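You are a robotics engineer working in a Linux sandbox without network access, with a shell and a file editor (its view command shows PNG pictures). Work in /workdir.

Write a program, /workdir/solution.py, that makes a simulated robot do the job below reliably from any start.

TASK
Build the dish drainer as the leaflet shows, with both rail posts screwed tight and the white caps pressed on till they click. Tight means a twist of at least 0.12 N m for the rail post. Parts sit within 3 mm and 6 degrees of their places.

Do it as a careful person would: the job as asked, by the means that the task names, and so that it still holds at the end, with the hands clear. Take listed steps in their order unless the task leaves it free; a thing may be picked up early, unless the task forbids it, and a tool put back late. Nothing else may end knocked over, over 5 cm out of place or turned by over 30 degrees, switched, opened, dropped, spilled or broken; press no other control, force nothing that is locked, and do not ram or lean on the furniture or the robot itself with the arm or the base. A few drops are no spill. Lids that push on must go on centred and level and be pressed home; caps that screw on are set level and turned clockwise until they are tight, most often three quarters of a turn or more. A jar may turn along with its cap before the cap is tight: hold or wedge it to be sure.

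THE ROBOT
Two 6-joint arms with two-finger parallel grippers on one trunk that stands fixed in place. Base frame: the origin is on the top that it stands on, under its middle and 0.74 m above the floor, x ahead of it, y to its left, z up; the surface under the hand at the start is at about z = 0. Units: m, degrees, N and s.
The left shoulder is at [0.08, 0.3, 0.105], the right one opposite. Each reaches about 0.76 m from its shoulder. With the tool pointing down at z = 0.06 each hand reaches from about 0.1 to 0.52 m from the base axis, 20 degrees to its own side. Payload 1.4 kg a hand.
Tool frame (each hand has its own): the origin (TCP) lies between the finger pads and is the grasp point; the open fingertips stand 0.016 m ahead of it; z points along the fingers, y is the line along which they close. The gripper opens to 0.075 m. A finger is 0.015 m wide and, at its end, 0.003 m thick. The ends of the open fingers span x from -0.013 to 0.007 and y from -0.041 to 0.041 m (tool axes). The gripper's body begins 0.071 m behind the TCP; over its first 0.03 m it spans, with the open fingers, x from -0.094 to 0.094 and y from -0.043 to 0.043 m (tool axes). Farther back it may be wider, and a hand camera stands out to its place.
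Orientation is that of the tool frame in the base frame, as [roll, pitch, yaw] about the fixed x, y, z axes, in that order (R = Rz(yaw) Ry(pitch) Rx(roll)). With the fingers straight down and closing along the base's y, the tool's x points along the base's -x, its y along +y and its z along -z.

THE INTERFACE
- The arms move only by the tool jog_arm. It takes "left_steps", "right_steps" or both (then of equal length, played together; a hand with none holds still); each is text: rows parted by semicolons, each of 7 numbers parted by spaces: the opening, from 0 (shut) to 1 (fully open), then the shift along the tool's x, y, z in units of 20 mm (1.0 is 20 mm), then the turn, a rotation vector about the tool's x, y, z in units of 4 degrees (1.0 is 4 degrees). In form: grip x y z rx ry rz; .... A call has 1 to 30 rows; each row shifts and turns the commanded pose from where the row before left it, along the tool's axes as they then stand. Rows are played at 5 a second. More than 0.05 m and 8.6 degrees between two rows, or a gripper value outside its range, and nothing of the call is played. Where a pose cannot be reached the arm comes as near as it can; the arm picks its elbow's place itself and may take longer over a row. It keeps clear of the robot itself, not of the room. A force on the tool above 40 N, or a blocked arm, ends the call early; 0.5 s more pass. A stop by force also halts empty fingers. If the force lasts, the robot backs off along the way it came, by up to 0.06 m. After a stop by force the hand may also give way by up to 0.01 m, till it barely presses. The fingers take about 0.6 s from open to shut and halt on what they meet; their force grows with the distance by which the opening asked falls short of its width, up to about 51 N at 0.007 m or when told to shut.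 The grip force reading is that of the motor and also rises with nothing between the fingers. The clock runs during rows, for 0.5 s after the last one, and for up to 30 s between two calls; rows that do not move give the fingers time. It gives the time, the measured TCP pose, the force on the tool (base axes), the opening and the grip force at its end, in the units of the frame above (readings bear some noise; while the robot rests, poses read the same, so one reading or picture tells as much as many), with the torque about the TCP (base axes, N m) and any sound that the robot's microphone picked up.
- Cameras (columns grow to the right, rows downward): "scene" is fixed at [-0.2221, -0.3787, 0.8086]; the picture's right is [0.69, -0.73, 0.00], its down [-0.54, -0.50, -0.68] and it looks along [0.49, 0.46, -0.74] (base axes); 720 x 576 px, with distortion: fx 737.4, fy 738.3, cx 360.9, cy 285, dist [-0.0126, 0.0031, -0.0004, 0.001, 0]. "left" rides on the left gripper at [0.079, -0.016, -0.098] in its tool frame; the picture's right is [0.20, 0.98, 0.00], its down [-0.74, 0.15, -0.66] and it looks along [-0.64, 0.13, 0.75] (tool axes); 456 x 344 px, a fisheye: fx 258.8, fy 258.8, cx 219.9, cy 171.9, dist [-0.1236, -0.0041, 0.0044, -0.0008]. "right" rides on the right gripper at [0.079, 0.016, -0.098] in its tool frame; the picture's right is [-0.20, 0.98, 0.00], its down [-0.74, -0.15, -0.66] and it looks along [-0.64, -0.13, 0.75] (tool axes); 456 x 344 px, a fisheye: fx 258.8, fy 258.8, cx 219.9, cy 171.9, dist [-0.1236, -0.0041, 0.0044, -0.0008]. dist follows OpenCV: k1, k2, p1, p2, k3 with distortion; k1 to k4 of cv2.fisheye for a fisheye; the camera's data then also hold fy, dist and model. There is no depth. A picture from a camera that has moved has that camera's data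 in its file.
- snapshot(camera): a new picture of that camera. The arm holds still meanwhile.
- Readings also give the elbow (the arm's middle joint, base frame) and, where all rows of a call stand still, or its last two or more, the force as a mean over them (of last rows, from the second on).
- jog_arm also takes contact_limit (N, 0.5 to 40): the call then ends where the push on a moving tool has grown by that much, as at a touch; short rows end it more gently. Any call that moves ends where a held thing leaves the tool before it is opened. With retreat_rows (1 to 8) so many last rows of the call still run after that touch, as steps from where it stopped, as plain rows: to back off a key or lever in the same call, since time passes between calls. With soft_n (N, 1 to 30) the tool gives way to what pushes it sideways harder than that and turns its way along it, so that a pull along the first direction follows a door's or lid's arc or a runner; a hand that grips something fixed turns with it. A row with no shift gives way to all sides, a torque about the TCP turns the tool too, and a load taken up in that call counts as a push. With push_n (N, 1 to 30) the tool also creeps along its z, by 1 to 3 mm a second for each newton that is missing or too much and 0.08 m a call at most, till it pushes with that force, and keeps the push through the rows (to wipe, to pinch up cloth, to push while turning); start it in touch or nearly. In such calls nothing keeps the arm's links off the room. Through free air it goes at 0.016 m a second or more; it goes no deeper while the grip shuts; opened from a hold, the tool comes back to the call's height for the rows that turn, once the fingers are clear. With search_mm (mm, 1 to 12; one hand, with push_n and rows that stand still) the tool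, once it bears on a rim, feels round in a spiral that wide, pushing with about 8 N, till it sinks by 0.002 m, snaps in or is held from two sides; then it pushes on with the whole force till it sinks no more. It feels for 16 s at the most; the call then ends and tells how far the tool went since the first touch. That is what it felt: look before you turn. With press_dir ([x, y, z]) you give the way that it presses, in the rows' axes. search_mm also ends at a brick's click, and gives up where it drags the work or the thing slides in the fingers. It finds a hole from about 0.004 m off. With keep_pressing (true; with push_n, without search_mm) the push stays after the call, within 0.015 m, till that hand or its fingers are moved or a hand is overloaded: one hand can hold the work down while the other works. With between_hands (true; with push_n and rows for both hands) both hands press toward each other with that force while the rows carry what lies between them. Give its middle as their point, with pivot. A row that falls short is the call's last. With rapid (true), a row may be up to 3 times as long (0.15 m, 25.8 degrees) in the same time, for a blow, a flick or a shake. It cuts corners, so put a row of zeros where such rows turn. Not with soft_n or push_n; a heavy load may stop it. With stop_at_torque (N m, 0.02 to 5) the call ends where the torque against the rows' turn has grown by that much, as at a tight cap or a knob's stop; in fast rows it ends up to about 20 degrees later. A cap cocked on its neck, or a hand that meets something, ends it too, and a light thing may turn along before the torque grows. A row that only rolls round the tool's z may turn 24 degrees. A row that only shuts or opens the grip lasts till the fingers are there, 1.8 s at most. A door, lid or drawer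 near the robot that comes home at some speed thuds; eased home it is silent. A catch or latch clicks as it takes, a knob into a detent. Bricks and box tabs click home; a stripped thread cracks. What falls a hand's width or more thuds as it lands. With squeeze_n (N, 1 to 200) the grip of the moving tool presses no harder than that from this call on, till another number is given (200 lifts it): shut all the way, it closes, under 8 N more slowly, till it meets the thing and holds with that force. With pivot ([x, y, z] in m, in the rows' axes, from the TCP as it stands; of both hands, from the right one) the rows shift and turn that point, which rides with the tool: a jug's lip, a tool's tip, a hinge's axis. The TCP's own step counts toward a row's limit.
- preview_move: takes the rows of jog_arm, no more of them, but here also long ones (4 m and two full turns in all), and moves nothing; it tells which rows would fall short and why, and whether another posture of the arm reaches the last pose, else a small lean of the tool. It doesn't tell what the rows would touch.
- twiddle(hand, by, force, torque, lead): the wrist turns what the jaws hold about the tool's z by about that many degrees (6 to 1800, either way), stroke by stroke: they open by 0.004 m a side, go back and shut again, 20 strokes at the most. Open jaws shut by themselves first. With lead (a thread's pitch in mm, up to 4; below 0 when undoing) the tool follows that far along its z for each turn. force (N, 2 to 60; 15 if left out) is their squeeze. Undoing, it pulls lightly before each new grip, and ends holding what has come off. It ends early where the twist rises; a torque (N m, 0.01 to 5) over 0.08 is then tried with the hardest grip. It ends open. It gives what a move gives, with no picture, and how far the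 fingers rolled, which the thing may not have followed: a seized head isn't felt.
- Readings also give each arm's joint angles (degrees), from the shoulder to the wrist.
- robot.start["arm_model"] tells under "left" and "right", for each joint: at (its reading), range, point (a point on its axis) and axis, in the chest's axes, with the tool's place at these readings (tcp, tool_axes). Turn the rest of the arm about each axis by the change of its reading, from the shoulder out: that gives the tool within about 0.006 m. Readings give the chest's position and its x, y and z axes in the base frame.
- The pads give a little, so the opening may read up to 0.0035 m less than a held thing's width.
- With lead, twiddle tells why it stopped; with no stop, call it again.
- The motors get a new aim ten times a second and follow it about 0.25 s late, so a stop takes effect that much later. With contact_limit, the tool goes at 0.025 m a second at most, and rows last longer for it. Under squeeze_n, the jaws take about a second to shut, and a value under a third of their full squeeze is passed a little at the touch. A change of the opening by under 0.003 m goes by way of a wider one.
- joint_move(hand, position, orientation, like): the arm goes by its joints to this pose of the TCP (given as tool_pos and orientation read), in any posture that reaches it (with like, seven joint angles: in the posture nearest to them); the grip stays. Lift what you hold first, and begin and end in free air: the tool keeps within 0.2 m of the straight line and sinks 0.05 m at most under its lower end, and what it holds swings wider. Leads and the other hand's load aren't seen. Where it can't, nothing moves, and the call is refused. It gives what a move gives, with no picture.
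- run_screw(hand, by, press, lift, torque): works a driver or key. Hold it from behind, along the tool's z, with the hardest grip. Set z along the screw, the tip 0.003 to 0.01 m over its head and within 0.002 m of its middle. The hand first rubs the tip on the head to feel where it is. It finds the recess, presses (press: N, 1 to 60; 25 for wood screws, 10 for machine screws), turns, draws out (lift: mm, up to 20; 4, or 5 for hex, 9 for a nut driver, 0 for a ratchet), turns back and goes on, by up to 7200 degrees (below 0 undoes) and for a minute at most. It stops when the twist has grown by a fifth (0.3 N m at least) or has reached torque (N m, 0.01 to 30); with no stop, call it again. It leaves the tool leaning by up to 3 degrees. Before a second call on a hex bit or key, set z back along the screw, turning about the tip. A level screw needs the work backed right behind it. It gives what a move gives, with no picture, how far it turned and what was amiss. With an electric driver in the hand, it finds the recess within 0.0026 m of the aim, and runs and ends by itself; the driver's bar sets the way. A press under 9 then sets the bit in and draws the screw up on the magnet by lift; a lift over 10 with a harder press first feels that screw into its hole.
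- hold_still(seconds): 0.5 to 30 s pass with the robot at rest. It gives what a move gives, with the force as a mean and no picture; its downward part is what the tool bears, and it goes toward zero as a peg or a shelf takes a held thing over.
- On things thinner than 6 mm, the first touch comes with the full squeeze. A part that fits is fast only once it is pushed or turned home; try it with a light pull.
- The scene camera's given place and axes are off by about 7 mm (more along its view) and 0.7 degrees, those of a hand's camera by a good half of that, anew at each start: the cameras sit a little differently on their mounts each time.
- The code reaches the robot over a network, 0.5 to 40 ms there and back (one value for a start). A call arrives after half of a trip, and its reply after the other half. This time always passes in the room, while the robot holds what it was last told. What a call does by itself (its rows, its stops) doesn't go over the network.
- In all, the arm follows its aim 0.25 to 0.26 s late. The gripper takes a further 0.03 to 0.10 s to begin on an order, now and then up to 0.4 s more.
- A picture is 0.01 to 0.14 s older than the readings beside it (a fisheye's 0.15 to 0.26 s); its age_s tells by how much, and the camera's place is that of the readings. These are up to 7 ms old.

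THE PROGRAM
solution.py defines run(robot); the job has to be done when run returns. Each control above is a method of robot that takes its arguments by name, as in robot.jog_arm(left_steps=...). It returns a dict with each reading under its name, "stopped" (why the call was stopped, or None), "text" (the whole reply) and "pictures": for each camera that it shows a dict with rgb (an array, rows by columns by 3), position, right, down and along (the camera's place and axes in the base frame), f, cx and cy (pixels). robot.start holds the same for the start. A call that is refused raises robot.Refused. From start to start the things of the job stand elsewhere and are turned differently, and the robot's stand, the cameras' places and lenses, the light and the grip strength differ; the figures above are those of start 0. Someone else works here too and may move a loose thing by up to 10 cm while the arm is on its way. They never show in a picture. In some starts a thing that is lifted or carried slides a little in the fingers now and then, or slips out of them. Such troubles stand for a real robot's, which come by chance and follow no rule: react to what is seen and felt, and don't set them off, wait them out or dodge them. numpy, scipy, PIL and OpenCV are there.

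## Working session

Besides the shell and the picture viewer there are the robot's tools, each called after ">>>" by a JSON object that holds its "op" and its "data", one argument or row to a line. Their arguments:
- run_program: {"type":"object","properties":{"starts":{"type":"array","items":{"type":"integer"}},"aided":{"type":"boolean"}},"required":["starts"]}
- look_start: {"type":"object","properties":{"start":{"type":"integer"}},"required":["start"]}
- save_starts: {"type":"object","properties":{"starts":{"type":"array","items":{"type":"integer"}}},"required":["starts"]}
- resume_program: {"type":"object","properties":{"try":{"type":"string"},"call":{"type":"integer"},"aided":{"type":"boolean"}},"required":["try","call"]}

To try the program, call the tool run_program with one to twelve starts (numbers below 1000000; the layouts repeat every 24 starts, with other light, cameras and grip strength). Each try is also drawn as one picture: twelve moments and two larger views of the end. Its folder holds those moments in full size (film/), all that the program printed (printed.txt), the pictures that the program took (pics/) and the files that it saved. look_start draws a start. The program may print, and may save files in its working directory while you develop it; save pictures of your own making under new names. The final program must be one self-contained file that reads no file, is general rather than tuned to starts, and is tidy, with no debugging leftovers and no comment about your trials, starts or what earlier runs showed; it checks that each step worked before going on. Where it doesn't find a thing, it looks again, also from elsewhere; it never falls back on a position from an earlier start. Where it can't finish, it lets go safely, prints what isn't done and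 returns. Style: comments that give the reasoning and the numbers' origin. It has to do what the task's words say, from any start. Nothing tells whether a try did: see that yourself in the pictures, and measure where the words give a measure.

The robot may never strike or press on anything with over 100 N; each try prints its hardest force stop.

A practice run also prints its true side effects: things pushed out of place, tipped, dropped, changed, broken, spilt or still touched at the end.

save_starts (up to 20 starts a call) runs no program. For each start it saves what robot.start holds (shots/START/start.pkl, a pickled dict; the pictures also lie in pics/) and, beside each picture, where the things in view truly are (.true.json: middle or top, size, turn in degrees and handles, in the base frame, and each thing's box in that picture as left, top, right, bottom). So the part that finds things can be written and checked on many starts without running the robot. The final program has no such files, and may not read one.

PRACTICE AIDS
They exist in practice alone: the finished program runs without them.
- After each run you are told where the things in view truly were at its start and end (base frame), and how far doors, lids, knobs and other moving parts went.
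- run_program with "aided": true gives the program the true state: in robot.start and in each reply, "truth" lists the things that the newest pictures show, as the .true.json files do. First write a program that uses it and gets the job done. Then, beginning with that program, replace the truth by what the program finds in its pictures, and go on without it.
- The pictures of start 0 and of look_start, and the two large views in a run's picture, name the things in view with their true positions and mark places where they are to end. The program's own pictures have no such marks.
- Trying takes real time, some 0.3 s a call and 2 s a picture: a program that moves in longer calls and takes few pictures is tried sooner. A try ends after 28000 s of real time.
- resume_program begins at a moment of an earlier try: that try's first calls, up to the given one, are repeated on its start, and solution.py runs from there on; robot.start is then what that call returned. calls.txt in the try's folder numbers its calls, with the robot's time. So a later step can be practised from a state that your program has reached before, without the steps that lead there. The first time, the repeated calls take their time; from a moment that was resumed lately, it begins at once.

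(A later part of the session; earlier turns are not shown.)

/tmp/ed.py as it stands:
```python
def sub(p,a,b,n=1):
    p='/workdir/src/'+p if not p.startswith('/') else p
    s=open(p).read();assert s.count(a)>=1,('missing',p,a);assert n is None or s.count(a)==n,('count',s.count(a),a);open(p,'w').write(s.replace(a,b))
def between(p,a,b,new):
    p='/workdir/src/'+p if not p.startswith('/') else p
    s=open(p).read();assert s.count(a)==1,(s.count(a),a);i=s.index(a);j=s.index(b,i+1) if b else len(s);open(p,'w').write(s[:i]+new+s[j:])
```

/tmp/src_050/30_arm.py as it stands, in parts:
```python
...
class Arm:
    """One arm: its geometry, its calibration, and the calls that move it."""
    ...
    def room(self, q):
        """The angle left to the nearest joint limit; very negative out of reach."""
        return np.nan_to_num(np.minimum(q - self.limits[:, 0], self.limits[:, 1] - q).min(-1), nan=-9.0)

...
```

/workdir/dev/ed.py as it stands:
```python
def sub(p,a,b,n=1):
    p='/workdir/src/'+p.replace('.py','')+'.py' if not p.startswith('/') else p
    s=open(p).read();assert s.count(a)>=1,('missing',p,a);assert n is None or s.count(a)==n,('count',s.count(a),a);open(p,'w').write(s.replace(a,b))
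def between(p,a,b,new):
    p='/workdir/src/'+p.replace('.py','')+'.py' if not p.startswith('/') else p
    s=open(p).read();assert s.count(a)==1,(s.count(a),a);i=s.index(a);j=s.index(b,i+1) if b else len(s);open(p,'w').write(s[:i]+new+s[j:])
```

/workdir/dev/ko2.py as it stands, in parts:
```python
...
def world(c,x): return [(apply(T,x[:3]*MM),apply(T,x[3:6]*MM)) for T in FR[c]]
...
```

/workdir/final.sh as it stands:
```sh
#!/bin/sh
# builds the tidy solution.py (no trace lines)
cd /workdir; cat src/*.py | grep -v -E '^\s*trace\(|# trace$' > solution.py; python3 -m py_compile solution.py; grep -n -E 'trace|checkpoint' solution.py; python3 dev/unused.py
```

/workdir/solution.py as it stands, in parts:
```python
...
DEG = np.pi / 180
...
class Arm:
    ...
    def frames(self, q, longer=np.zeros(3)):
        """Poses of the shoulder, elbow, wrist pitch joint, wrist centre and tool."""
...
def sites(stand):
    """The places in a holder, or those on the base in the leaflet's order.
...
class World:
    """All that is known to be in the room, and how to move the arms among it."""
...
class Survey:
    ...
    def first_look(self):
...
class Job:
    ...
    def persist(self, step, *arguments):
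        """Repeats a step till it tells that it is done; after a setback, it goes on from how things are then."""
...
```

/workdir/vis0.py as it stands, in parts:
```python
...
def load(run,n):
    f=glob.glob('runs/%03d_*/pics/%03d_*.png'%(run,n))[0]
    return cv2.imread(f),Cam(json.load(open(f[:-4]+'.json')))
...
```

>>> {"op": "run_program", "data": {
  "starts": [1024,1025,1026,1027,1028,1030]
}}

```text
start 1024: the program ran to its end; ended at 1468 s after 793 calls; force stops 0; side effects: none; picture: runs/052_start1024/film.png
truly, at the start (base frame, m): drainer base middle [0.36, 0.192, 0.014], turned -92.0 degrees; plate peg middle [0.16, 0.522, 0.054], turned -108.0 degrees; plate peg middle [0.202, 0.508, 0.054], turned -108.0 degrees; plate peg middle [0.245, 0.494, 0.054], turned -108.0 degrees; plate peg middle [0.288, 0.48, 0.054], turned -108.0 degrees; plate peg middle [0.33, 0.465, 0.054], turned -108.0 degrees; plate peg middle [0.143, 0.471, 0.054], turned -108.0 degrees; plate peg middle [0.185, 0.457, 0.054], turned -108.0 degrees; plate peg middle [0.228, 0.443, 0.054], turned -108.0 degrees; plate peg middle [0.271, 0.428, 0.054], turned -108.0 degrees; plate peg middle [0.313, 0.414, 0.054], turned -108.0 degrees; glass peg middle [0.308, -0.051, 0.074], turned -83.0 degrees; glass peg middle [0.358, -0.045, 0.074], turned -83.0 degrees; glass peg middle [0.407, -0.038, 0.074], turned -83.0 degrees; cloth rail middle [0.216, 0.193, 0.008], turned -99.0 degrees; cutlery cup middle [0.101, 0.044, 0.05], turned 80.0 degrees
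truly, at the end (base frame, m): drainer base middle [0.353, 0.189, 0.014], turned -92.0 degrees; plate peg middle [0.296, 0.166, 0.058], turned 152.0 degrees; plate peg middle [0.372, 0.283, 0.058], turned 179.0 degrees; plate peg middle [0.37, 0.243, 0.058], turned 166.0 degrees; plate peg middle [0.367, 0.163, 0.058], turned 178.0 degrees; plate peg middle [0.368, 0.203, 0.058], turned -161.0 degrees; glass peg middle [0.365, 0.123, 0.078], turned -30.0 degrees; glass peg middle [0.29, 0.127, 0.078], turned -107.0 degrees; glass peg middle [0.287, 0.062, 0.078], turned -78.0 degrees; cloth rail middle [0.422, 0.221, 0.151], turned 88.0 degrees; cutlery cup middle [0.377, 0.066, 0.06], turned -157.0 degrees; peg cap middle [0.29, 0.127, 0.144], turned 108.0 degrees; peg cap middle [0.365, 0.123, 0.144], turned -74.0 degrees; peg cap middle [0.287, 0.062, 0.144], turned -142.0 degrees; rail post middle [0.426, 0.321, 0.09], turned -4.0 degrees; rail post middle [0.418, 0.121, 0.09], turned -61.0 degrees
Setback: the cloth rail cannot be placed as it is held.
Setback: the cloth rail cannot be placed as it is held.
Setback: the cap does not show where it was.
The dish drainer is built.

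start 1025: the program ran to its end; ended at 1529 s after 816 calls; force stops 0; side effects: none; picture: runs/052_start1025/film.png
truly, at the start (base frame, m): drainer base middle [0.355, 0.082, 0.014], turned -87.0 degrees; plate peg middle [0.194, 0.354, 0.054], turned -93.0 degrees; plate peg middle [0.239, 0.351, 0.054], turned -93.0 degrees; plate peg middle [0.284, 0.349, 0.054], turned -93.0 degrees; plate peg middle [0.329, 0.347, 0.054], turned -93.0 degrees; plate peg middle [0.373, 0.345, 0.054], turned -93.0 degrees; plate peg middle [0.191, 0.3, 0.054], turned -93.0 degrees; plate peg middle [0.236, 0.298, 0.054], turned -93.0 degrees; plate peg middle [0.281, 0.295, 0.054], turned -93.0 degrees; plate peg middle [0.326, 0.293, 0.054], turned -93.0 degrees; plate peg middle [0.371, 0.291, 0.054], turned -93.0 degrees; glass peg middle [0.372, -0.164, 0.074], turned -81.0 degrees; glass peg middle [0.421, -0.157, 0.074], turned -81.0 degrees; glass peg middle [0.47, -0.149, 0.074], turned -81.0 degrees; cloth rail middle [0.176, 0.433, 0.008], turned -6.0 degrees; cutlery cup middle [0.058, -0.109, 0.05], turned 159.0 degrees
truly, at the end (base frame, m): drainer base middle [0.348, 0.083, 0.014], turned -87.0 degrees; plate peg middle [0.354, 0.219, 0.058], turned -153.0 degrees; plate peg middle [0.294, 0.055, 0.058], turned -117.0 degrees; plate peg middle [0.289, 0.135, 0.058], turned 171.0 degrees; plate peg middle [0.287, 0.175, 0.058], turned -176.0 degrees; plate peg middle [0.284, 0.215, 0.058], turned -176.0 degrees; plate peg middle [0.364, 0.059, 0.058], turned -141.0 degrees; plate peg middle [0.362, 0.099, 0.058], turned -152.0 degrees; plate peg middle [0.359, 0.139, 0.058], turned -116.0 degrees; plate peg middle [0.357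, 0.179, 0.058], turned -129.0 degrees; plate peg middle [0.291, 0.095, 0.058], turned -141.0 degrees; glass peg middle [0.367, 0.02, 0.078], turned -98.0 degrees; glass peg middle [0.292, 0.015, 0.078], turned -49.0 degrees; cloth rail middle [0.413, 0.123, 0.151], turned -87.0 degrees; cutlery cup middle [0.385, -0.037, 0.06], turned 131.0 degrees; peg cap middle [0.367, 0.02, 0.144], turned -126.0 degrees
Setback: the cloth rail does not show where it was.
The dish drainer is built.

start 1026: the program ran to its end; ended at 14 s after 5 calls; force stops 0; side effects: none; picture: runs/052_start1026/film.png
truly, at the start (base frame, m): drainer base middle [0.361, 0.073, 0.014], turned -96.0 degrees; plate peg middle [0.202, 0.369, 0.054], turned -87.0 degrees; plate peg middle [0.247, 0.372, 0.054], turned -87.0 degrees; plate peg middle [0.292, 0.375, 0.054], turned -87.0 degrees; plate peg middle [0.337, 0.377, 0.054], turned -87.0 degrees; plate peg middle [0.382, 0.38, 0.054], turned -87.0 degrees; plate peg middle [0.206, 0.315, 0.054], turned -87.0 degrees; plate peg middle [0.251, 0.318, 0.054], turned -87.0 degrees; plate peg middle [0.296, 0.321, 0.054], turned -87.0 degrees; plate peg middle [0.34, 0.323, 0.054], turned -87.0 degrees; plate peg middle [0.385, 0.326, 0.054], turned -87.0 degrees; glass peg middle [0.309, -0.183, 0.074], turned -79.0 degrees; glass peg middle [0.358, -0.173, 0.074], turned -79.0 degrees; glass peg middle [0.407, -0.164, 0.074], turned -79.0 degrees; cloth rail middle [0.056, 0.149, 0.008], turned -18.0 degrees; cutlery cup middle [0.108, -0.138, 0.05], turned 41.0 degrees
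truly, at the end (base frame, m): drainer base middle [0.361, 0.073, 0.014], turned -96.0 degrees; plate peg middle [0.202, 0.369, 0.054], turned -87.0 degrees; plate peg middle [0.247, 0.372, 0.054], turned -87.0 degrees; plate peg middle [0.292, 0.375, 0.054], turned -87.0 degrees; plate peg middle [0.337, 0.377, 0.054], turned -87.0 degrees; plate peg middle [0.382, 0.38, 0.054], turned -87.0 degrees; plate peg middle [0.206, 0.315, 0.054], turned -87.0 degrees; plate peg middle [0.251, 0.318, 0.054], turned -87.0 degrees; plate peg middle [0.296, 0.321, 0.054], turned -87.0 degrees; plate peg middle [0.34, 0.323, 0.054], turned -87.0 degrees; plate peg middle [0.385, 0.326, 0.054], turned -87.0 degrees; glass peg middle [0.309, -0.183, 0.074], turned -79.0 degrees; glass peg middle [0.358, -0.173, 0.074], turned -79.0 degrees; glass peg middle [0.407, -0.164, 0.074], turned -79.0 degrees; cloth rail middle [0.056, 0.149, 0.008], turned -18.0 degrees; cutlery cup middle [0.108, -0.138, 0.05], turned 41.0 degrees
Setback: the left hand cannot reach there.
Setback: the left hand cannot reach there.
Setback: the left hand cannot reach there.
Setback: the left hand cannot reach there.
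Setback: the left hand cannot reach there.
Setback: the left hand cannot reach there.
Setback: the left hand cannot reach there.
Setback: the left hand cannot reach there.
Setback: the left hand cannot reach there.
Setback: the left hand cannot reach there.
Setback: the left hand cannot reach there.
Setback: the left hand cannot reach there.
Setback: the left hand cannot reach there.
Setback: the left hand cannot reach there.
Setback: the left hand cannot reach there.
Setback: the left hand cannot reach there.
Setback: the left hand cannot reach there.
Setback: the left hand cannot reach there.
Setback: the left hand cannot reach there.
Setback: the left hand cannot reach there.
Setback: the left hand cannot reach there.
Setback: the left hand cannot reach there.
Setback: the left hand cannot reach there.
Setback: the left hand cannot reach there.
Setback: the left hand cannot reach there.
Setback: the left hand cannot reach there.
Setback: the left hand cannot reach there.
Setback: the left hand cannot reach there.
Setback: the left hand cannot reach there.
Setback: the left hand cannot reach there.
Setback: the left hand cannot reach there.
Setback: the left hand cannot reach there.
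Not fitted: all parts.

start 1027: the program ran to its end; ended at 1515 s after 791 calls; force stops 0; side effects: none; picture: runs/052_start1027/film.png
truly, at the start (base frame, m): drainer base middle [0.344, 0.115, 0.014], turned -85.0 degrees; plate peg middle [0.241, 0.374, 0.054], turned -81.0 degrees; plate peg middle [0.286, 0.381, 0.054], turned -81.0 degrees; plate peg middle [0.33, 0.388, 0.054], turned -81.0 degrees; plate peg middle [0.375, 0.395, 0.054], turned -81.0 degrees; plate peg middle [0.419, 0.401, 0.054], turned -81.0 degrees; plate peg middle [0.25, 0.321, 0.054], turned -81.0 degrees; plate peg middle [0.294, 0.327, 0.054], turned -81.0 degrees; plate peg middle [0.339, 0.334, 0.054], turned -81.0 degrees; plate peg middle [0.383, 0.341, 0.054], turned -81.0 degrees; plate peg middle [0.427, 0.348, 0.054], turned -81.0 degrees; glass peg middle [0.428, -0.133, 0.074], turned -127.0 degrees; glass peg middle [0.468, -0.162, 0.074], turned -127.0 degrees; glass peg middle [0.508, -0.192, 0.074], turned -127.0 degrees; cloth rail middle [0.207, 0.085, 0.008], turned -88.0 degrees; cutlery cup middle [0.193, -0.142, 0.05], turned -136.0 degrees
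truly, at the end (base frame, m): drainer base middle [0.34, 0.116, 0.014], turned -84.0 degrees; plate peg middle [0.345, 0.212, 0.058], turned -163.0 degrees; plate peg middle [0.34, 0.251, 0.058], turned -115.0 degrees; plate peg middle [0.284, 0.125, 0.058], turned 174.0 degrees; plate peg middle [0.275, 0.204, 0.058], turned 162.0 degrees; plate peg middle [0.271, 0.244, 0.058], turned 173.0 degrees; plate peg middle [0.358, 0.093, 0.058], turned -137.0 degrees; plate peg middle [0.354, 0.132, 0.058], turned -126.0 degrees; plate peg middle [0.349, 0.172, 0.058], turned -127.0 degrees; plate peg middle [0.288, 0.085, 0.058], turned -138.0 degrees; plate peg middle [0.279, 0.164, 0.058], turned -161.0 degrees; glass peg middle [0.362, 0.053, 0.078], turned -121.0 degrees; glass peg middle [0.295, -0.02, 0.078], turned -99.0 degrees; glass peg middle [0.288, 0.045, 0.078], turned -97.0 degrees; cloth rail middle [0.404, 0.158, 0.151], turned 96.0 degrees; cutlery cup middle [0.383, -0.003, 0.06], turned -127.0 degrees
Setback: the cloth rail does not show where it was.
The dish drainer is built.

start 1028: the program ran to its end; ended at 1779 s after 931 calls; force stops 0; side effects: none; picture: runs/052_start1028/film.png
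truly, at the start (base frame, m): drainer base middle [0.302, 0.064, 0.014], turned -97.0 degrees; plate peg middle [0.267, 0.387, 0.054], turned -100.0 degrees; plate peg middle [0.311, 0.379, 0.054], turned -100.0 degrees; plate peg middle [0.355, 0.371, 0.054], turned -100.0 degrees; plate peg middle [0.4, 0.362, 0.054], turned -100.0 degrees; plate peg middle [0.444, 0.354, 0.054], turned -100.0 degrees; plate peg middle [0.257, 0.334, 0.054], turned -100.0 degrees; plate peg middle [0.301, 0.326, 0.054], turned -100.0 degrees; plate peg middle [0.346, 0.317, 0.054], turned -100.0 degrees; plate peg middle [0.39, 0.309, 0.054], turned -100.0 degrees; plate peg middle [0.434, 0.301, 0.054], turned -100.0 degrees; glass peg middle [-0.13, -0.231, 0.006], turned 104.0 degrees; glass peg middle [0.13, -0.148, 0.006], turned -87.0 degrees; glass peg middle [0.236, -0.127, 0.006], turned 60.0 degrees; cloth rail middle [0.158, 0.083, 0.008], turned -88.0 degrees; cutlery cup middle [0.049, -0.112, 0.05], turned -7.0 degrees
truly, at the end (base frame, m): drainer base middle [0.292, 0.065, 0.014], turned -96.0 degrees; plate peg middle [0.321, 0.198, 0.058], turned -175.0 degrees; plate peg middle [0.234, 0.046, 0.058], turned 162.0 degrees; plate peg middle [0.243, 0.125, 0.058], turned 162.0 degrees; plate peg middle [0.247, 0.165, 0.058], turned 162.0 degrees; plate peg middle [0.252, 0.204, 0.058], turned -55.0 degrees; plate peg middle [0.304, 0.038, 0.058], turned -161.0 degrees; plate peg middle [0.308, 0.078, 0.058], turned -150.0 degrees; plate peg middle [0.312, 0.118, 0.058], turned -138.0 degrees; plate peg middle [0.317, 0.158, 0.058], turned -139.0 degrees; plate peg middle [0.239, 0.085, 0.058], turned -175.0 degrees; glass peg middle [0.225, 0.007, 0.078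], turned -130.0 degrees; glass peg middle [0.219, -0.058, 0.078], turned -179.0 degrees; glass peg middle [0.3, -0.002, 0.078], turned -105.0 degrees; cloth rail middle [0.362, 0.092, 0.151], turned -96.0 degrees; cutlery cup middle [0.308, -0.061, 0.06], turned -32.0 degrees
Setback: the cap does not click on this end of the glass peg.
The dish drainer is built.

start 1030: the program ran to its end; ended at 1501 s after 779 calls; force stops 0; side effects: none; picture: runs/052_start1030/film.png
truly, at the start (base frame, m): drainer base middle [0.373, 0.025, 0.014], turned 87.0 degrees; plate peg middle [0.185, 0.336, 0.054], turned -73.0 degrees; plate peg middle [0.228, 0.349, 0.054], turned -73.0 degrees; plate peg middle [0.271, 0.362, 0.054], turned -73.0 degrees; plate peg middle [0.314, 0.376, 0.054], turned -73.0 degrees; plate peg middle [0.357, 0.389, 0.054], turned -73.0 degrees; plate peg middle [0.2, 0.284, 0.054], turned -73.0 degrees; plate peg middle [0.243, 0.298, 0.054], turned -73.0 degrees; plate peg middle [0.286, 0.311, 0.054], turned -73.0 degrees; plate peg middle [0.329, 0.324, 0.054], turned -73.0 degrees; plate peg middle [0.372, 0.337, 0.054], turned -73.0 degrees; glass peg middle [0.315, -0.191, 0.074], turned -102.0 degrees; glass peg middle [0.364, -0.201, 0.074], turned -102.0 degrees; glass peg middle [0.413, -0.212, 0.074], turned -102.0 degrees; cloth rail middle [0.239, 0.1, 0.008], turned -84.0 degrees; cutlery cup middle [0.143, -0.114, 0.05], turned 140.0 degrees
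truly, at the end (base frame, m): drainer base middle [0.364, 0.02, 0.014], turned 85.0 degrees; plate peg middle [0.351, 0.046, 0.058], turned 7.0 degrees; plate peg middle [0.344, -0.033, 0.058], turned 54.0 degrees; plate peg middle [0.41, -0.079, 0.058], turned 150.0 degrees; plate peg middle [0.417, 0.001, 0.058], turned 149.0 degrees; plate peg middle [0.421, 0.041, 0.058], turned 101.0 degrees; plate peg middle [0.348, 0.007, 0.058], turned -41.0 degrees; plate peg middle [0.337, -0.113, 0.058], turned 67.0 degrees; plate peg middle [0.341, -0.073, 0.058], turned 78.0 degrees; plate peg middle [0.406, -0.119, 0.058], turned 163.0 degrees; plate peg middle [0.413, -0.039, 0.058], turned -173.0 degrees; glass peg middle [0.435, 0.145, 0.078], turned -151.0 degrees; glass peg middle [0.43, 0.08, 0.078], turned -40.0 degrees; glass peg middle [0.355, 0.086, 0.078], turned 53.0 degrees; cloth rail middle [0.293, -0.008, 0.151], turned -95.0 degrees; cutlery cup middle [0.344, 0.145, 0.06], turned -129.0 degrees
Setback: the rail post does not show where it was.
The dish drainer is built.
```

```bash
cd /workdir; cat runs/052_start1026/calls.txt; ls runs/052_start1026/pics; grep -n "cannot reach there" -B22 -A28 src/30_arm.py; grep -n "def __init__" -A32 src/30_arm.py; grep -n "def anchor" -A22 src/30_arm.py; grep -n "def park\|def go\|def rise" -A24 src/60_world.py; grep -n "cannot reach" src/*
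```

```text
1 5.8 s jog_arm
2 10.1 s jog_arm
3 12.1 s jog_arm
4 13.5 s jog_arm
5 14.2 s joint_move
000_left.json
000_left.png
000_right.json
000_right.png
000_scene.json
000_scene.png
198-        return rows
199-
200-    def jog(self, rows, **options):
201-        for first in range(0, len(rows), 30):
202-            reply = self.note(self.robot.jog_arm(**{self.side + "_steps": ";".join(rows[first:first + 30])}, **options))
203-            self.balks = self.balks + 1 if reply["stopped"] or "out of reach" in reply["text"] else 0
204-            if self.balks:
205-                self.aim, self.strain = self.q.copy(), np.zeros(6)
206-                self.anchor()
207-                raise Setback(f"the {self.side} arm was held up ({reply['stopped'] or 'out of reach'})")
208-
209-    def loads(self, q):
210-        """By what angles friction holds each joint back there, and by what angles weight bends it."""
211-        lever = self.rates(q, HAND_MIDDLE)[2] / STIFFNESS
212-        sag = SAG * lever
213-        if self.held:
214-            sag += self.held.kind.weight * self.rates(q, apply(self.held.local, self.held.kind.middle))[2] / STIFFNESS
215-        return FRICTION + LOAD_FRICTION * np.abs(lever), sag
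216-
217-    def within_limits(self, path, point):
218-        """Where a path passes the wrist's limits a little, the hand stays askew, with a point of the tool in place."""
219-        if self.room(path).min() < -8 * DEG:
220:            raise Setback(f"the {self.side} hand cannot reach there")
221-        kept = np.clip(path, *(self.limits + [DEG, -DEG]).T)
222-        for k in np.flatnonzero((kept != path).any(1)):
223-            rates = self.rates(kept[k], point)
224-            kept[k, :3] += np.linalg.pinv(rates[:, :3], 0.1) @ rates @ (path[k] - kept[k])
225-        return kept
226-
227-    def aims(self, path, last, way=0, forces=np.zeros(3), point=np.zeros(3)):
228-        """Aims that run ahead of a path by the joints' friction, lag and strain; and the strain at its end."""
229-        aims = []
230-        for q, following, force in zip(path, np.r_[path[1:], path[-1:]], np.broadcast_to(forces, (len(path), 3))):
231-            (friction, sag), moves = self.loads(q), np.abs(q - last) > 0.1 * DEG
232-            way, last = np.where(moves, np.sign(q - last), way), np.where(moves, q, last)
233-            strain = sag + force @ self.rates(q, point) / STIFFNESS
234-            aims.append(np.clip(q + way * friction + LAG * (following - q) + strain, *self.limits.T))
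235-        return aims, strain
236-
237-    def move(self, path, still=0, forces=np.zeros(3), point=np.zeros(3)):
238-        """Leads the joints through a path, a row for each entry, while a point of the tool pushes with these forces."""
239-        way = np.clip((self.aim - self.strain - self.q) / (self.loads(self.q)[0] + 1e-6), -1, 1)
240-        aims, self.strain = self.aims(self.within_limits(path, point), self.q, way, forces, point)
241-        self.jog(self.rows(aims + aims[-1:] * still))
242-
243-    def settle(self, path, point):
244-        """Follows a path through free air, then corrects by the readings till a point of the tool is where it should be.
245-
246-        A joint that has to turn back gets less than its full friction added, so that it stops short rather than beyond.
247-        """
248-        self.move(path, still=1, point=point)
74:    def __init__(self, robot, side):
75-        self.robot, self.side = robot, side
76-        model = robot.start["arm_model"][side]
77-        points = np.array(model["point"]) + robot.start["chest position"]
78-        at, ranges = np.array(model["at"]) * DEG, np.array(model["range"]) * DEG
79-        self.foot = np.r_[points[0, :2], 0.0]
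80-        self.shoulder = shift(norm((points[1] - points[0])[:2]), 0, points[1, 2])
81-        upper, fore = points[3] - points[1], points[4] - points[3]
82-        tilt_axis = np.array(model["axis"][5])
83-        wrist = points[5] + tilt_axis * (tilt_axis @ (points[4] - points[5]))
84-        self.lengths = np.array([norm(upper), norm(fore), norm(wrist - points[4])])
85-        self.elbow_bend = np.arccos(unit(fore)[2]) - at[1] - at[3]
86-        self.reach = pose(np.array(model["tool_axes"]) @ (model["tcp"] - wrist + robot.start["chest position"]))
87-        self.limits = np.array([np.sort(ranges[0] * model["axis"][0][2]), ranges[1], ranges[3], ranges[4],
88-                                ranges[5] - np.pi / 2, ranges[6]])
89-        # Rows are poses, so keep off the straight elbow and the sideways wrist, where poses leave joints open.
90-        self.limits[2, 0], self.limits[4] = 12 * DEG - self.elbow_bend, (-70 * DEG, 70 * DEG)
91-        self.error = np.zeros(len(ERROR_SPREAD))
92-        self.held, self.strain, self.clicked, self.balks = None, np.zeros(6), False, 0
93-        self.note(robot.start)
94-        self.mount = inverse(self.read) @ View(robot.start["pictures"][side]).pose
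95-        self.aim, self.opening = self.q.copy(), MAX_OPENING
96-
97-    def frames(self, q, longer=np.zeros(3)):
98-        """Poses of the shoulder, elbow, wrist pitch joint, wrist centre and tool."""
99-        q, (upper, fore, hand) = np.moveaxis(np.asarray(q), -1, 0), self.lengths + longer
100-        shoulder = pose(self.foot) @ spin(2, q[0]) @ self.shoulder @ spin(1, q[1])
101-        elbow = shoulder @ shift(z=upper) @ spin(1, q[2] + self.elbow_bend)
102-        knuckle = elbow @ shift(z=fore) @ spin(1, q[3] - self.elbow_bend - np.pi)
103-        wrist = knuckle @ shift(z=-hand)
104-        return shoulder, elbow, knuckle, wrist, wrist @ spin(0, q[4]) @ spin(2, q[5]) @ DOWN @ self.reach
105-
106-    def solve(self, T):
264:    def anchor(self):
265-        """Sets the aim to where the arm is. Rows are relative, so the aim drifts by millimetres over many calls."""
266-        with suppress(self.robot.Refused):
267-            reply = self.robot.joint_move(hand=self.side, position=self.read[:3, 3].tolist(),
268-                                          orientation=self.angles, like=self.posture)
269-            self.aim, self.strain = self.q.copy(), np.zeros(6)
270-            self.note(reply)
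271-
272-    def view(self, picture, width):
273-        """A picture of this hand's camera with the calibrated pose, and with the gripper blanked out."""
274-        view = View(picture)
275-        view.arm, view.q, view.pose = self, self.q, self.mount
276-        for side in (1, -1):
277-            rim = (np.r_[FINGER, [(0.007, 0.028, -0.075), (-0.08, 0, -0.075)]] + [0, width / 2, 0]) * [1, side, 1]
278-            pad = np.array([(0.007, 0, 0.014), (0.007, 0, -0.075)]) + [0, side * width / 2, 0]
279-            for corners in (rim, np.r_[pad, rim[[8, 7, 6, 5, 4]]], np.r_[pad, rim[[9, 0, 1, 2]]]):
280-                edge = np.linspace(corners, np.roll(corners, -1, 0), 6, axis=1).reshape(-1, 3)
281-                polygon = [np.round(view.project(edge)).astype(np.int32)]
282-                cv2.polylines(cv2.fillPoly(view.open, polygon, 0), polygon, True, 0, 5)
283-        body = view.project(np.linspace((0.007, -0.075, -0.059), (0.007, 0.075, -0.059), 20))
284-        cv2.fillPoly(view.open, [np.r_[body, body[[-1, 0]] + [0, 400]].astype(np.int32)], 0)
285-        view.pose = self.pose @ self.mount
286-        return view
212:    def rise(self, arm):
213-        """Lifts the hand; one that has been held up again and again edges toward more room instead."""
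214-        path, gaps = self.crawl(arm, arm.q, 2 * arm.balks) if arm.balks > 1 else self.shaft(arm, arm.q)
215-        if len(path) > 1:
216-            arm.move(self.paced(arm, path, gaps))
217-
218:    def park(self, arm):
219-        if sweep(arm.q, PARKED) > 0.02:
220-            self.rise(arm)
221-            arm.move(self.paced(arm, *self.route(arm, PARKED)))
222-
223:    def go(self, arm, goal, opening=None):
224-        """Brings an arm up, across, and down to rest at the goal; the other one first withdraws."""
225-        self.latest = arm, goal
226-        self.rise(arm)
227-        self.park(self.other(arm))
228-        arm.anchor()
229-        arm.opening = arm.opening if arm.held else opening
230-        path, gaps = self.shaft(arm, goal)
231-        arm.move(self.paced(arm, *join(self.route(arm, path[-1]), (path[::-1], gaps[::-1]))), still=2)
src/30_arm.py:220:            raise Setback(f"the {self.side} hand cannot reach there")
```

View /workdir/runs/052_start1026/film.png

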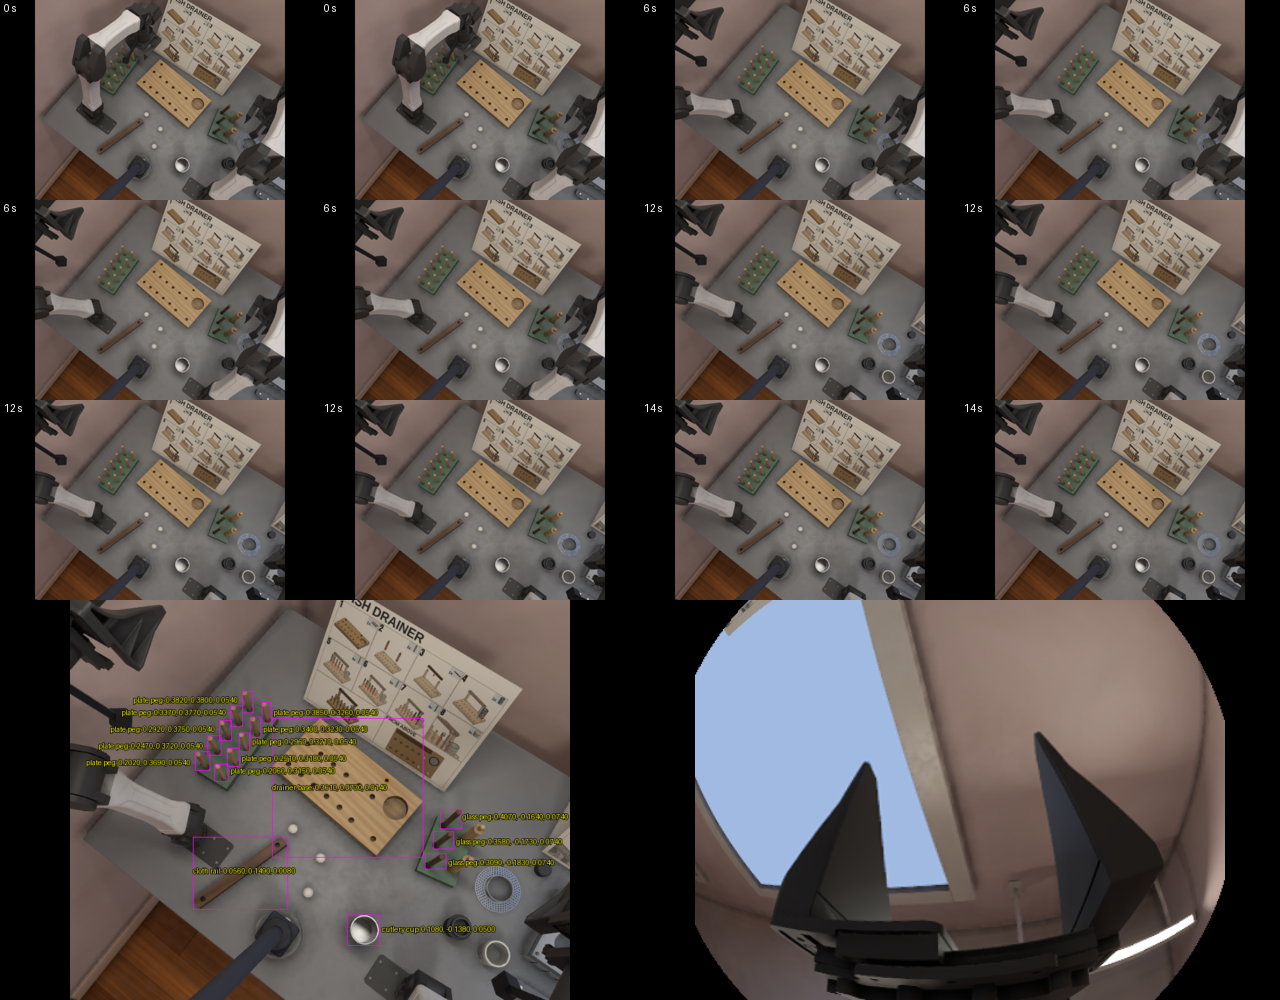

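>>> {"op": "save_starts", "data": {
  "starts": [1026]
}}

```text
shots/1026: start.pkl, pics/000_scene.true.json, pics/000_right.true.json, pics/000_left.true.json
```

```bash
cd /workdir && sed -n 106,182p src/30_arm.py; grep -n "^PARKED" src/*; cp /tmp/final_052.py solution.py; cat >> solution.py <<'E'


def run(robot, whole=run):
    if "truth" not in robot.start:
        return whole(robot)
    note, count = Arm.note, []
    def noted(arm, reply):
        out = note(arm, reply); count.append(1)
        print(arm.side, np.round(arm.q / DEG, 1), reply[arm.side + "_joint angles"], round(float(arm.room(arm.q)) / DEG, 1), reply.get("stopped"))
        if len(count) > 9: raise KeyError
        return out
    Arm.note = noted
    job = Job(robot); print(np.round(job.world.arms[0].limits / DEG).tolist())
    try: job.survey.first_look()
    except Exception:
        import traceback; print(traceback.format_exc()[-700:])
E
```

```text
    def solve(self, T):
        """The joints at which the tool reads T; not-a-number where that is out of reach."""
        W = T @ inverse(self.reach) @ DOWN
        centre = W[..., :3, 3] - self.foot
        azimuth = np.arctan2(centre[..., 1], centre[..., 0])
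        R = spin(2, -azimuth) @ W
        lean = np.arctan2(R[..., 0, 2], R[..., 2, 2])
        tilt, roll = -np.arcsin(np.clip(R[..., 1, 2], -1, 1)), np.arctan2(R[..., 1, 0], R[..., 1, 1])
        upper, fore, hand = self.lengths
        out = norm(centre[..., :2]) + hand * np.sin(lean) - self.shoulder[0, 3]
        up = centre[..., 2] + hand * np.cos(lean) - self.shoulder[2, 3]
        cosine = (out ** 2 + up ** 2 - upper ** 2 - fore ** 2) / (2 * upper * fore)
        bend = np.arccos(np.where(np.abs(cosine) < 1, cosine, np.nan))
        shoulder = np.arctan2(out, up) - np.arctan2(fore * np.sin(bend), upper + fore * np.cos(bend))
        elbow = bend - self.elbow_bend
        return np.stack([azimuth, shoulder, elbow, wrap(lean + np.pi - shoulder - elbow), tilt, roll], -1)

    def true_pose(self, q, error=None):
        """Where the tool really is when the joints read q."""
        e = self.error if error is None else error
        shoulder, elbow, knuckle, wrist, tool = self.frames(q)
        weight = apply(tool, HAND_MIDDLE)
        sag = np.zeros(np.shape(q))
        for joint, frame, axis, span in ((1, shoulder, 1, 0.3), (2, elbow, 1, 0.3), (3, knuckle, 1, 0.1),
                                         (4, wrist, 0, 0.06)):
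            lever = np.cross(weight - frame[..., :3, 3], -EZ)
            sag[..., joint] = e[5 + joint] * (lever * frame[..., :3, axis]).sum(-1) / span
        stand = pose(self.foot) @ nudge(np.r_[e[13:18], 0]) @ pose(-self.foot)
        return stand @ self.frames(q + e[:6] + sag, e[10:13])[-1] @ nudge(np.r_[e[18:23], 0])

    def joints_for(self, T):
        """The joint readings that put the tool really at T."""
        wanted = T
        for _ in range(4):
            q = self.solve(wanted)
            wanted = wanted @ inverse(self.true_pose(q)) @ T
        return self.solve(wanted)

    def room(self, q):
        """The angle left to the nearest joint limit; very negative out of reach."""
        return np.nan_to_num(np.minimum(q - self.limits[:, 0], self.limits[:, 1] - q).min(-1), nan=-9.0)

    def balls(self, q, opening):
        """Centres and radii of balls that cover the arm; those of the links come first."""
        shoulder, elbow, _, wrist, _ = self.frames(q + self.error[:6])
        fingers = FINGER_BALLS + [0, opening / 2, 0, 0]
        camera = np.r_[apply(self.mount, -0.017 * EZ), 0.024]
        hand = np.r_[[camera], HAND_BALLS, fingers, fingers * [1, -1, 1, 1]]
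        links = [apply(shoulder, np.outer([0.2], EZ)), apply(elbow, np.outer(np.linspace(0, self.lengths[1], 6), EZ)),
                 apply(wrist, np.outer([0.04, 0.075], EX))]
        return (np.concatenate(links + [apply(self.true_pose(q), hand[:, :3])], -2),
                np.r_[[LINK_RADIUS] * 7, 0.036, 0.036, hand[:, 3]])

    def rates(self, q, point):
        """How a point that rides with the tool shifts with each joint."""
        places = apply(self.frames(q + 1e-5 * np.eye(7, 6, -1))[-1], point)
        return (places[1:] - places[0]).T / 1e-5

    def give(self, point):
        """How far a point of the tool gives way for each newton on it, as a matrix in base axes."""
        rates = self.rates(self.q, point)
        return rates @ (rates / STIFFNESS).T

    @property
    def pose(self):
        return self.true_pose(self.q)

    def note(self, reply):
        self.angles, self.posture = reply[self.side + "_orientation"], reply[self.side + "_joint angles"]
        self.read = pose(reply[self.side + "_tool_pos"], Rotation.from_euler("xyz", self.angles, degrees=True).as_matrix())
        self.q = self.solve(self.read)
        self.width = reply[self.side + "_gripper_width"]
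        self.twist = reply[self.side + "_wrist_torque"][2]
        self.clicked |= "snap" in (reply.get("heard") or "")
        self.force, self.reply = np.array(reply[self.side + "_ft_force"]), reply  # trace
        return reply

src/30_arm.py:9:PARKED = np.array([0, -25, 45, 70, 0, 0]) * DEG     # the hand high over its own side of the table
```

>>> {"op": "run_program", "data": {
  "starts": [1026],
  "aided": true
}}

```text
start 1026: the program ran to its end; ended at 24 s after 9 calls; force stops 0; side effects: none; picture: runs/054_start1026/film.png
truly, at the start (base frame, m): drainer base middle [0.361, 0.073, 0.014], turned -96.0 degrees; plate peg middle [0.202, 0.369, 0.054], turned -87.0 degrees; plate peg middle [0.247, 0.372, 0.054], turned -87.0 degrees; plate peg middle [0.292, 0.375, 0.054], turned -87.0 degrees; plate peg middle [0.337, 0.377, 0.054], turned -87.0 degrees; plate peg middle [0.382, 0.38, 0.054], turned -87.0 degrees; plate peg middle [0.206, 0.315, 0.054], turned -87.0 degrees; plate peg middle [0.251, 0.318, 0.054], turned -87.0 degrees; plate peg middle [0.296, 0.321, 0.054], turned -87.0 degrees; plate peg middle [0.34, 0.323, 0.054], turned -87.0 degrees; plate peg middle [0.385, 0.326, 0.054], turned -87.0 degrees; glass peg middle [0.309, -0.183, 0.074], turned -79.0 degrees; glass peg middle [0.358, -0.173, 0.074], turned -79.0 degrees; glass peg middle [0.407, -0.164, 0.074], turned -79.0 degrees; cloth rail middle [0.056, 0.149, 0.008], turned -18.0 degrees; cutlery cup middle [0.108, -0.138, 0.05], turned 41.0 degrees
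truly, at the end (base frame, m): drainer base middle [0.361, 0.073, 0.014], turned -96.0 degrees; plate peg middle [0.202, 0.369, 0.054], turned -87.0 degrees; plate peg middle [0.247, 0.372, 0.054], turned -87.0 degrees; plate peg middle [0.292, 0.375, 0.054], turned -87.0 degrees; plate peg middle [0.337, 0.377, 0.054], turned -87.0 degrees; plate peg middle [0.382, 0.38, 0.054], turned -87.0 degrees; plate peg middle [0.206, 0.315, 0.054], turned -87.0 degrees; plate peg middle [0.251, 0.318, 0.054], turned -87.0 degrees; plate peg middle [0.296, 0.321, 0.054], turned -87.0 degrees; plate peg middle [0.34, 0.323, 0.054], turned -87.0 degrees; plate peg middle [0.385, 0.326, 0.054], turned -87.0 degrees; glass peg middle [0.309, -0.183, 0.074], turned -79.0 degrees; glass peg middle [0.358, -0.173, 0.074], turned -79.0 degrees; glass peg middle [0.407, -0.164, 0.074], turned -79.0 degrees; cloth rail middle [0.056, 0.149, 0.008], turned -18.0 degrees; cutlery cup middle [0.108, -0.138, 0.05], turned 41.0 degrees
left [-0.5 24.5 79.3 76.8 -0.3  0.7] [0.6, 24.5, 0.0, 79.3, 76.8, 89.7, 0.8] 11.2 None
right [ 0.6 25.2 73.7 81.5  0.6 -0.9] [0.6, 25.2, 0.0, 73.7, 81.5, 89.3, 0.9] 6.5 None
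[[-173.0, 148.0], [-88.0, 118.0], [26.0, 175.0], [-88.0, 88.0], [-70.0, 70.0], [-118.0, 118.0]]
left [-18.5 -26.1  45.9  68.9  16.6  -0.6] [22.3, -26.0, 0.0, 45.8, 68.9, 110.4, -0.7] 19.1 None
right [-14.7 -24.5  43.5  70.1  12.9  -0.5] [-14.7, -24.6, 0.0, 43.6, 70.0, 77.1, 0.5] 17.7 None
left [-42.  -21.4  36.7  73.9  40.1  -0.8] [43.0, -21.5, 0.0, 36.8, 73.8, 131.1, -0.8] 10.9 None
right [ -1.6 -25.3  45.7  69.3   1.1  -0.1] [-1.2, -25.5, 0.0, 46.0, 69.1, 89.3, 0.2] 18.7 None
left [-42.7 -21.5  37.2  73.8  41.   -0.8] [41.7, -21.7, 0.0, 37.5, 73.7, 129.9, -0.8] 11.5 None
left [ -5.4 -30.7  95.1  74.1  13.   95.8] [5.4, -30.7, 0.0, 95.1, 74.1, 103.0, 95.8] 13.9 None
left [ -7.1 -31.5  95.9  74.1  14.9  96.4] [7.1, -31.5, 0.0, 95.9, 74.1, 104.9, 96.5] 13.9 None
left [ -7.1 -31.4  95.8  74.2  14.8  96.4] [7.1, -31.5, 0.0, 95.9, 74.2, 104.9, 96.4] 13.8 None
^^
  File "solution.py", line 1430, in <genexpr>
    if not any(eyes.calibrate(eyes.tour(self.cells, count)) for count in (10, 6)):
                              ~~~~~~~~~^^^^^^^^^^^^^^^^^^^
  File "solution.py", line 1200, in tour
    self.world.go(arm, stances.pop(sweep(np.array(stances), arm.q).argmin()), LOOK_OPENING)
    ~~~~~~~~~~~~~^^^^^^^^^^^^^^^^^^^^^^^^^^^^^^^^^^^^^^^^^^^^^^^^^^^^^^^^^^^^^^^^^^^^^^^^^^
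  File "solution.py", line 1128, in go
    arm.anchor()
    ~~~~~~~~~~^^
  File "solution.py", line 507, in anchor
    self.note(reply)
    ~~~~~~~~~^^^^^^^
  File "solution.py", line 2446, in noted
    if len(count) > 9: raise KeyError
                       ^^^^^^^^^^^^^^
KeyError
```

```bash
cd /workdir && python3 - <<'E'
exec(open('dev/ed.py').read())
sub('30_arm','''PARKED = np.array([0, -25, 45, 70, 0, 0]) * DEG     # the hand high over its own side of the table
''','''# The hand high over its own side of the table. The wrist stays 5 cm off the first joint's axis, where a pose leaves it open.
PARKED = np.array([0, -21, 48, 63, 0, 0]) * DEG
''')
E
./final.sh; cp solution.py /tmp/final_055.py; python3 - <<'E'
import pickle,types,numpy as np,solution as S
r=types.SimpleNamespace(start=pickle.load(open('shots/1026/start.pkl','rb')))
for side in('left','right'):
    a=S.Arm(r,side)
    for q in (np.array([0,-25,45,70,0,0])*S.DEG,S.PARKED):
        f=a.frames(q);print(side,np.round(f[3][:3,3]-a.foot,3),np.round(f[4][:3,3],3))
E
grep -n PARKED solution.py | cut -c1-120
for n in $(ls runs | cut -d_ -f1 | uniq -c | awk '$1<=4{print $2}' | tail -22); do for d in runs/${n}_*; do c=$(wc -l < $d/calls.txt); [ $c -gt 250 ] && echo "$d $c $(tail -n1 $d/out.txt 2>/dev/null | cut -c1-30)"; done; done; (timeout 100 python3 dev/smoke.py 13 0.05 > /tmp/s13.txt 2>&1 &)
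```

```text
2438 lines; longest 129 0
left [0.01  0.    0.595] [0.236 0.3   0.551]
left [0.057 0.    0.597] [0.283 0.3   0.553]
right [0.01  0.    0.595] [ 0.236 -0.3    0.551]
right [0.057 0.    0.597] [ 0.283 -0.3    0.553]
249:PARKED = np.array([0, -21, 48, 63, 0, 0]) * DEG
897:def limbs(arm, q=PARKED):
1042:        while len(path) < count and sweep(path[-1], PARKED) > 0.02:
1045:            best = (self.clearance(arm, q) - 0.2 * sweep(q, PARKED)).argmax()
1120:        if sweep(arm.q, PARKED) > 0.02:
1122:            arm.move(self.paced(arm, *self.route(arm, PARKED)))
1190:                earlier = np.array([PARKED] + chosen[arm] + [view.q for view in self.views[-20:] if view.arm is arm
1199:        for arm, stances in sorted(chosen.items(), key=lambda each: -sweep(each[0].q, PARKED)):
1430:            arm.move(np.linspace(arm.q, PARKED, 11)[1:])
2409:        for arm in sorted(self.world.arms, key=lambda arm: -sweep(arm.q, PARKED)):
runs/021_start0 904 real 222 cpu 4
runs/021_start1 904 real 220 cpu 4
runs/034_start0 815 real 435 cpu 62
runs/034_start1 922 real 434 cpu 73
runs/034_start2 825 real 435 cpu 64
runs/034_start3 940 real 435 cpu 73
runs/043_start94 284 real 527 cpu 15
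runs/044_start140 402 real 650 cpu 28
runs/045_start140 251 real 76 cpu 10
runs/049_start1004 538 real 1657 cpu 175
runs/049_start68 908 real 2514 cpu 262
runs/049_start92 431 real 1324 cpu 169
bash: runs/028_start44/calls.txt: No such file or directory
bash: [: -gt: unary operator expected
```

```bash
cd /workdir && cp /tmp/final_055.py solution.py && cat >> solution.py <<'E'


def run(robot, whole=run):
    if "truth" not in robot.start:
        return whole(robot)
    import time
    begun, note, park, offs = time.time(), Arm.note, World.park, []
    def noted(arm, reply):
        if time.time() - begun > 540: raise KeyError
        return note(arm, reply)
    def parked(world, arm):
        park(world, arm); offs.append(np.abs(arm.q - PARKED).max() / DEG)
    Arm.note, World.park = noted, parked
    try:
        job = Job(robot); print("look", job.persist(job.survey.first_look))
        goals = sites(job.survey.base)
        for k in (4, 14, 17):
            job.goals = [goals[k]]; print(goals[k].kind.name, job.persist(job.advance, goals[k]))
        print("withdrawn", job.persist(job.withdraw))
    except KeyError:
        print("time cap")
    print(len(offs), "parkings, worst joint off by", round(max(offs), 1))
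E
python3 -c "import solution"
```

```text
(no output)
```

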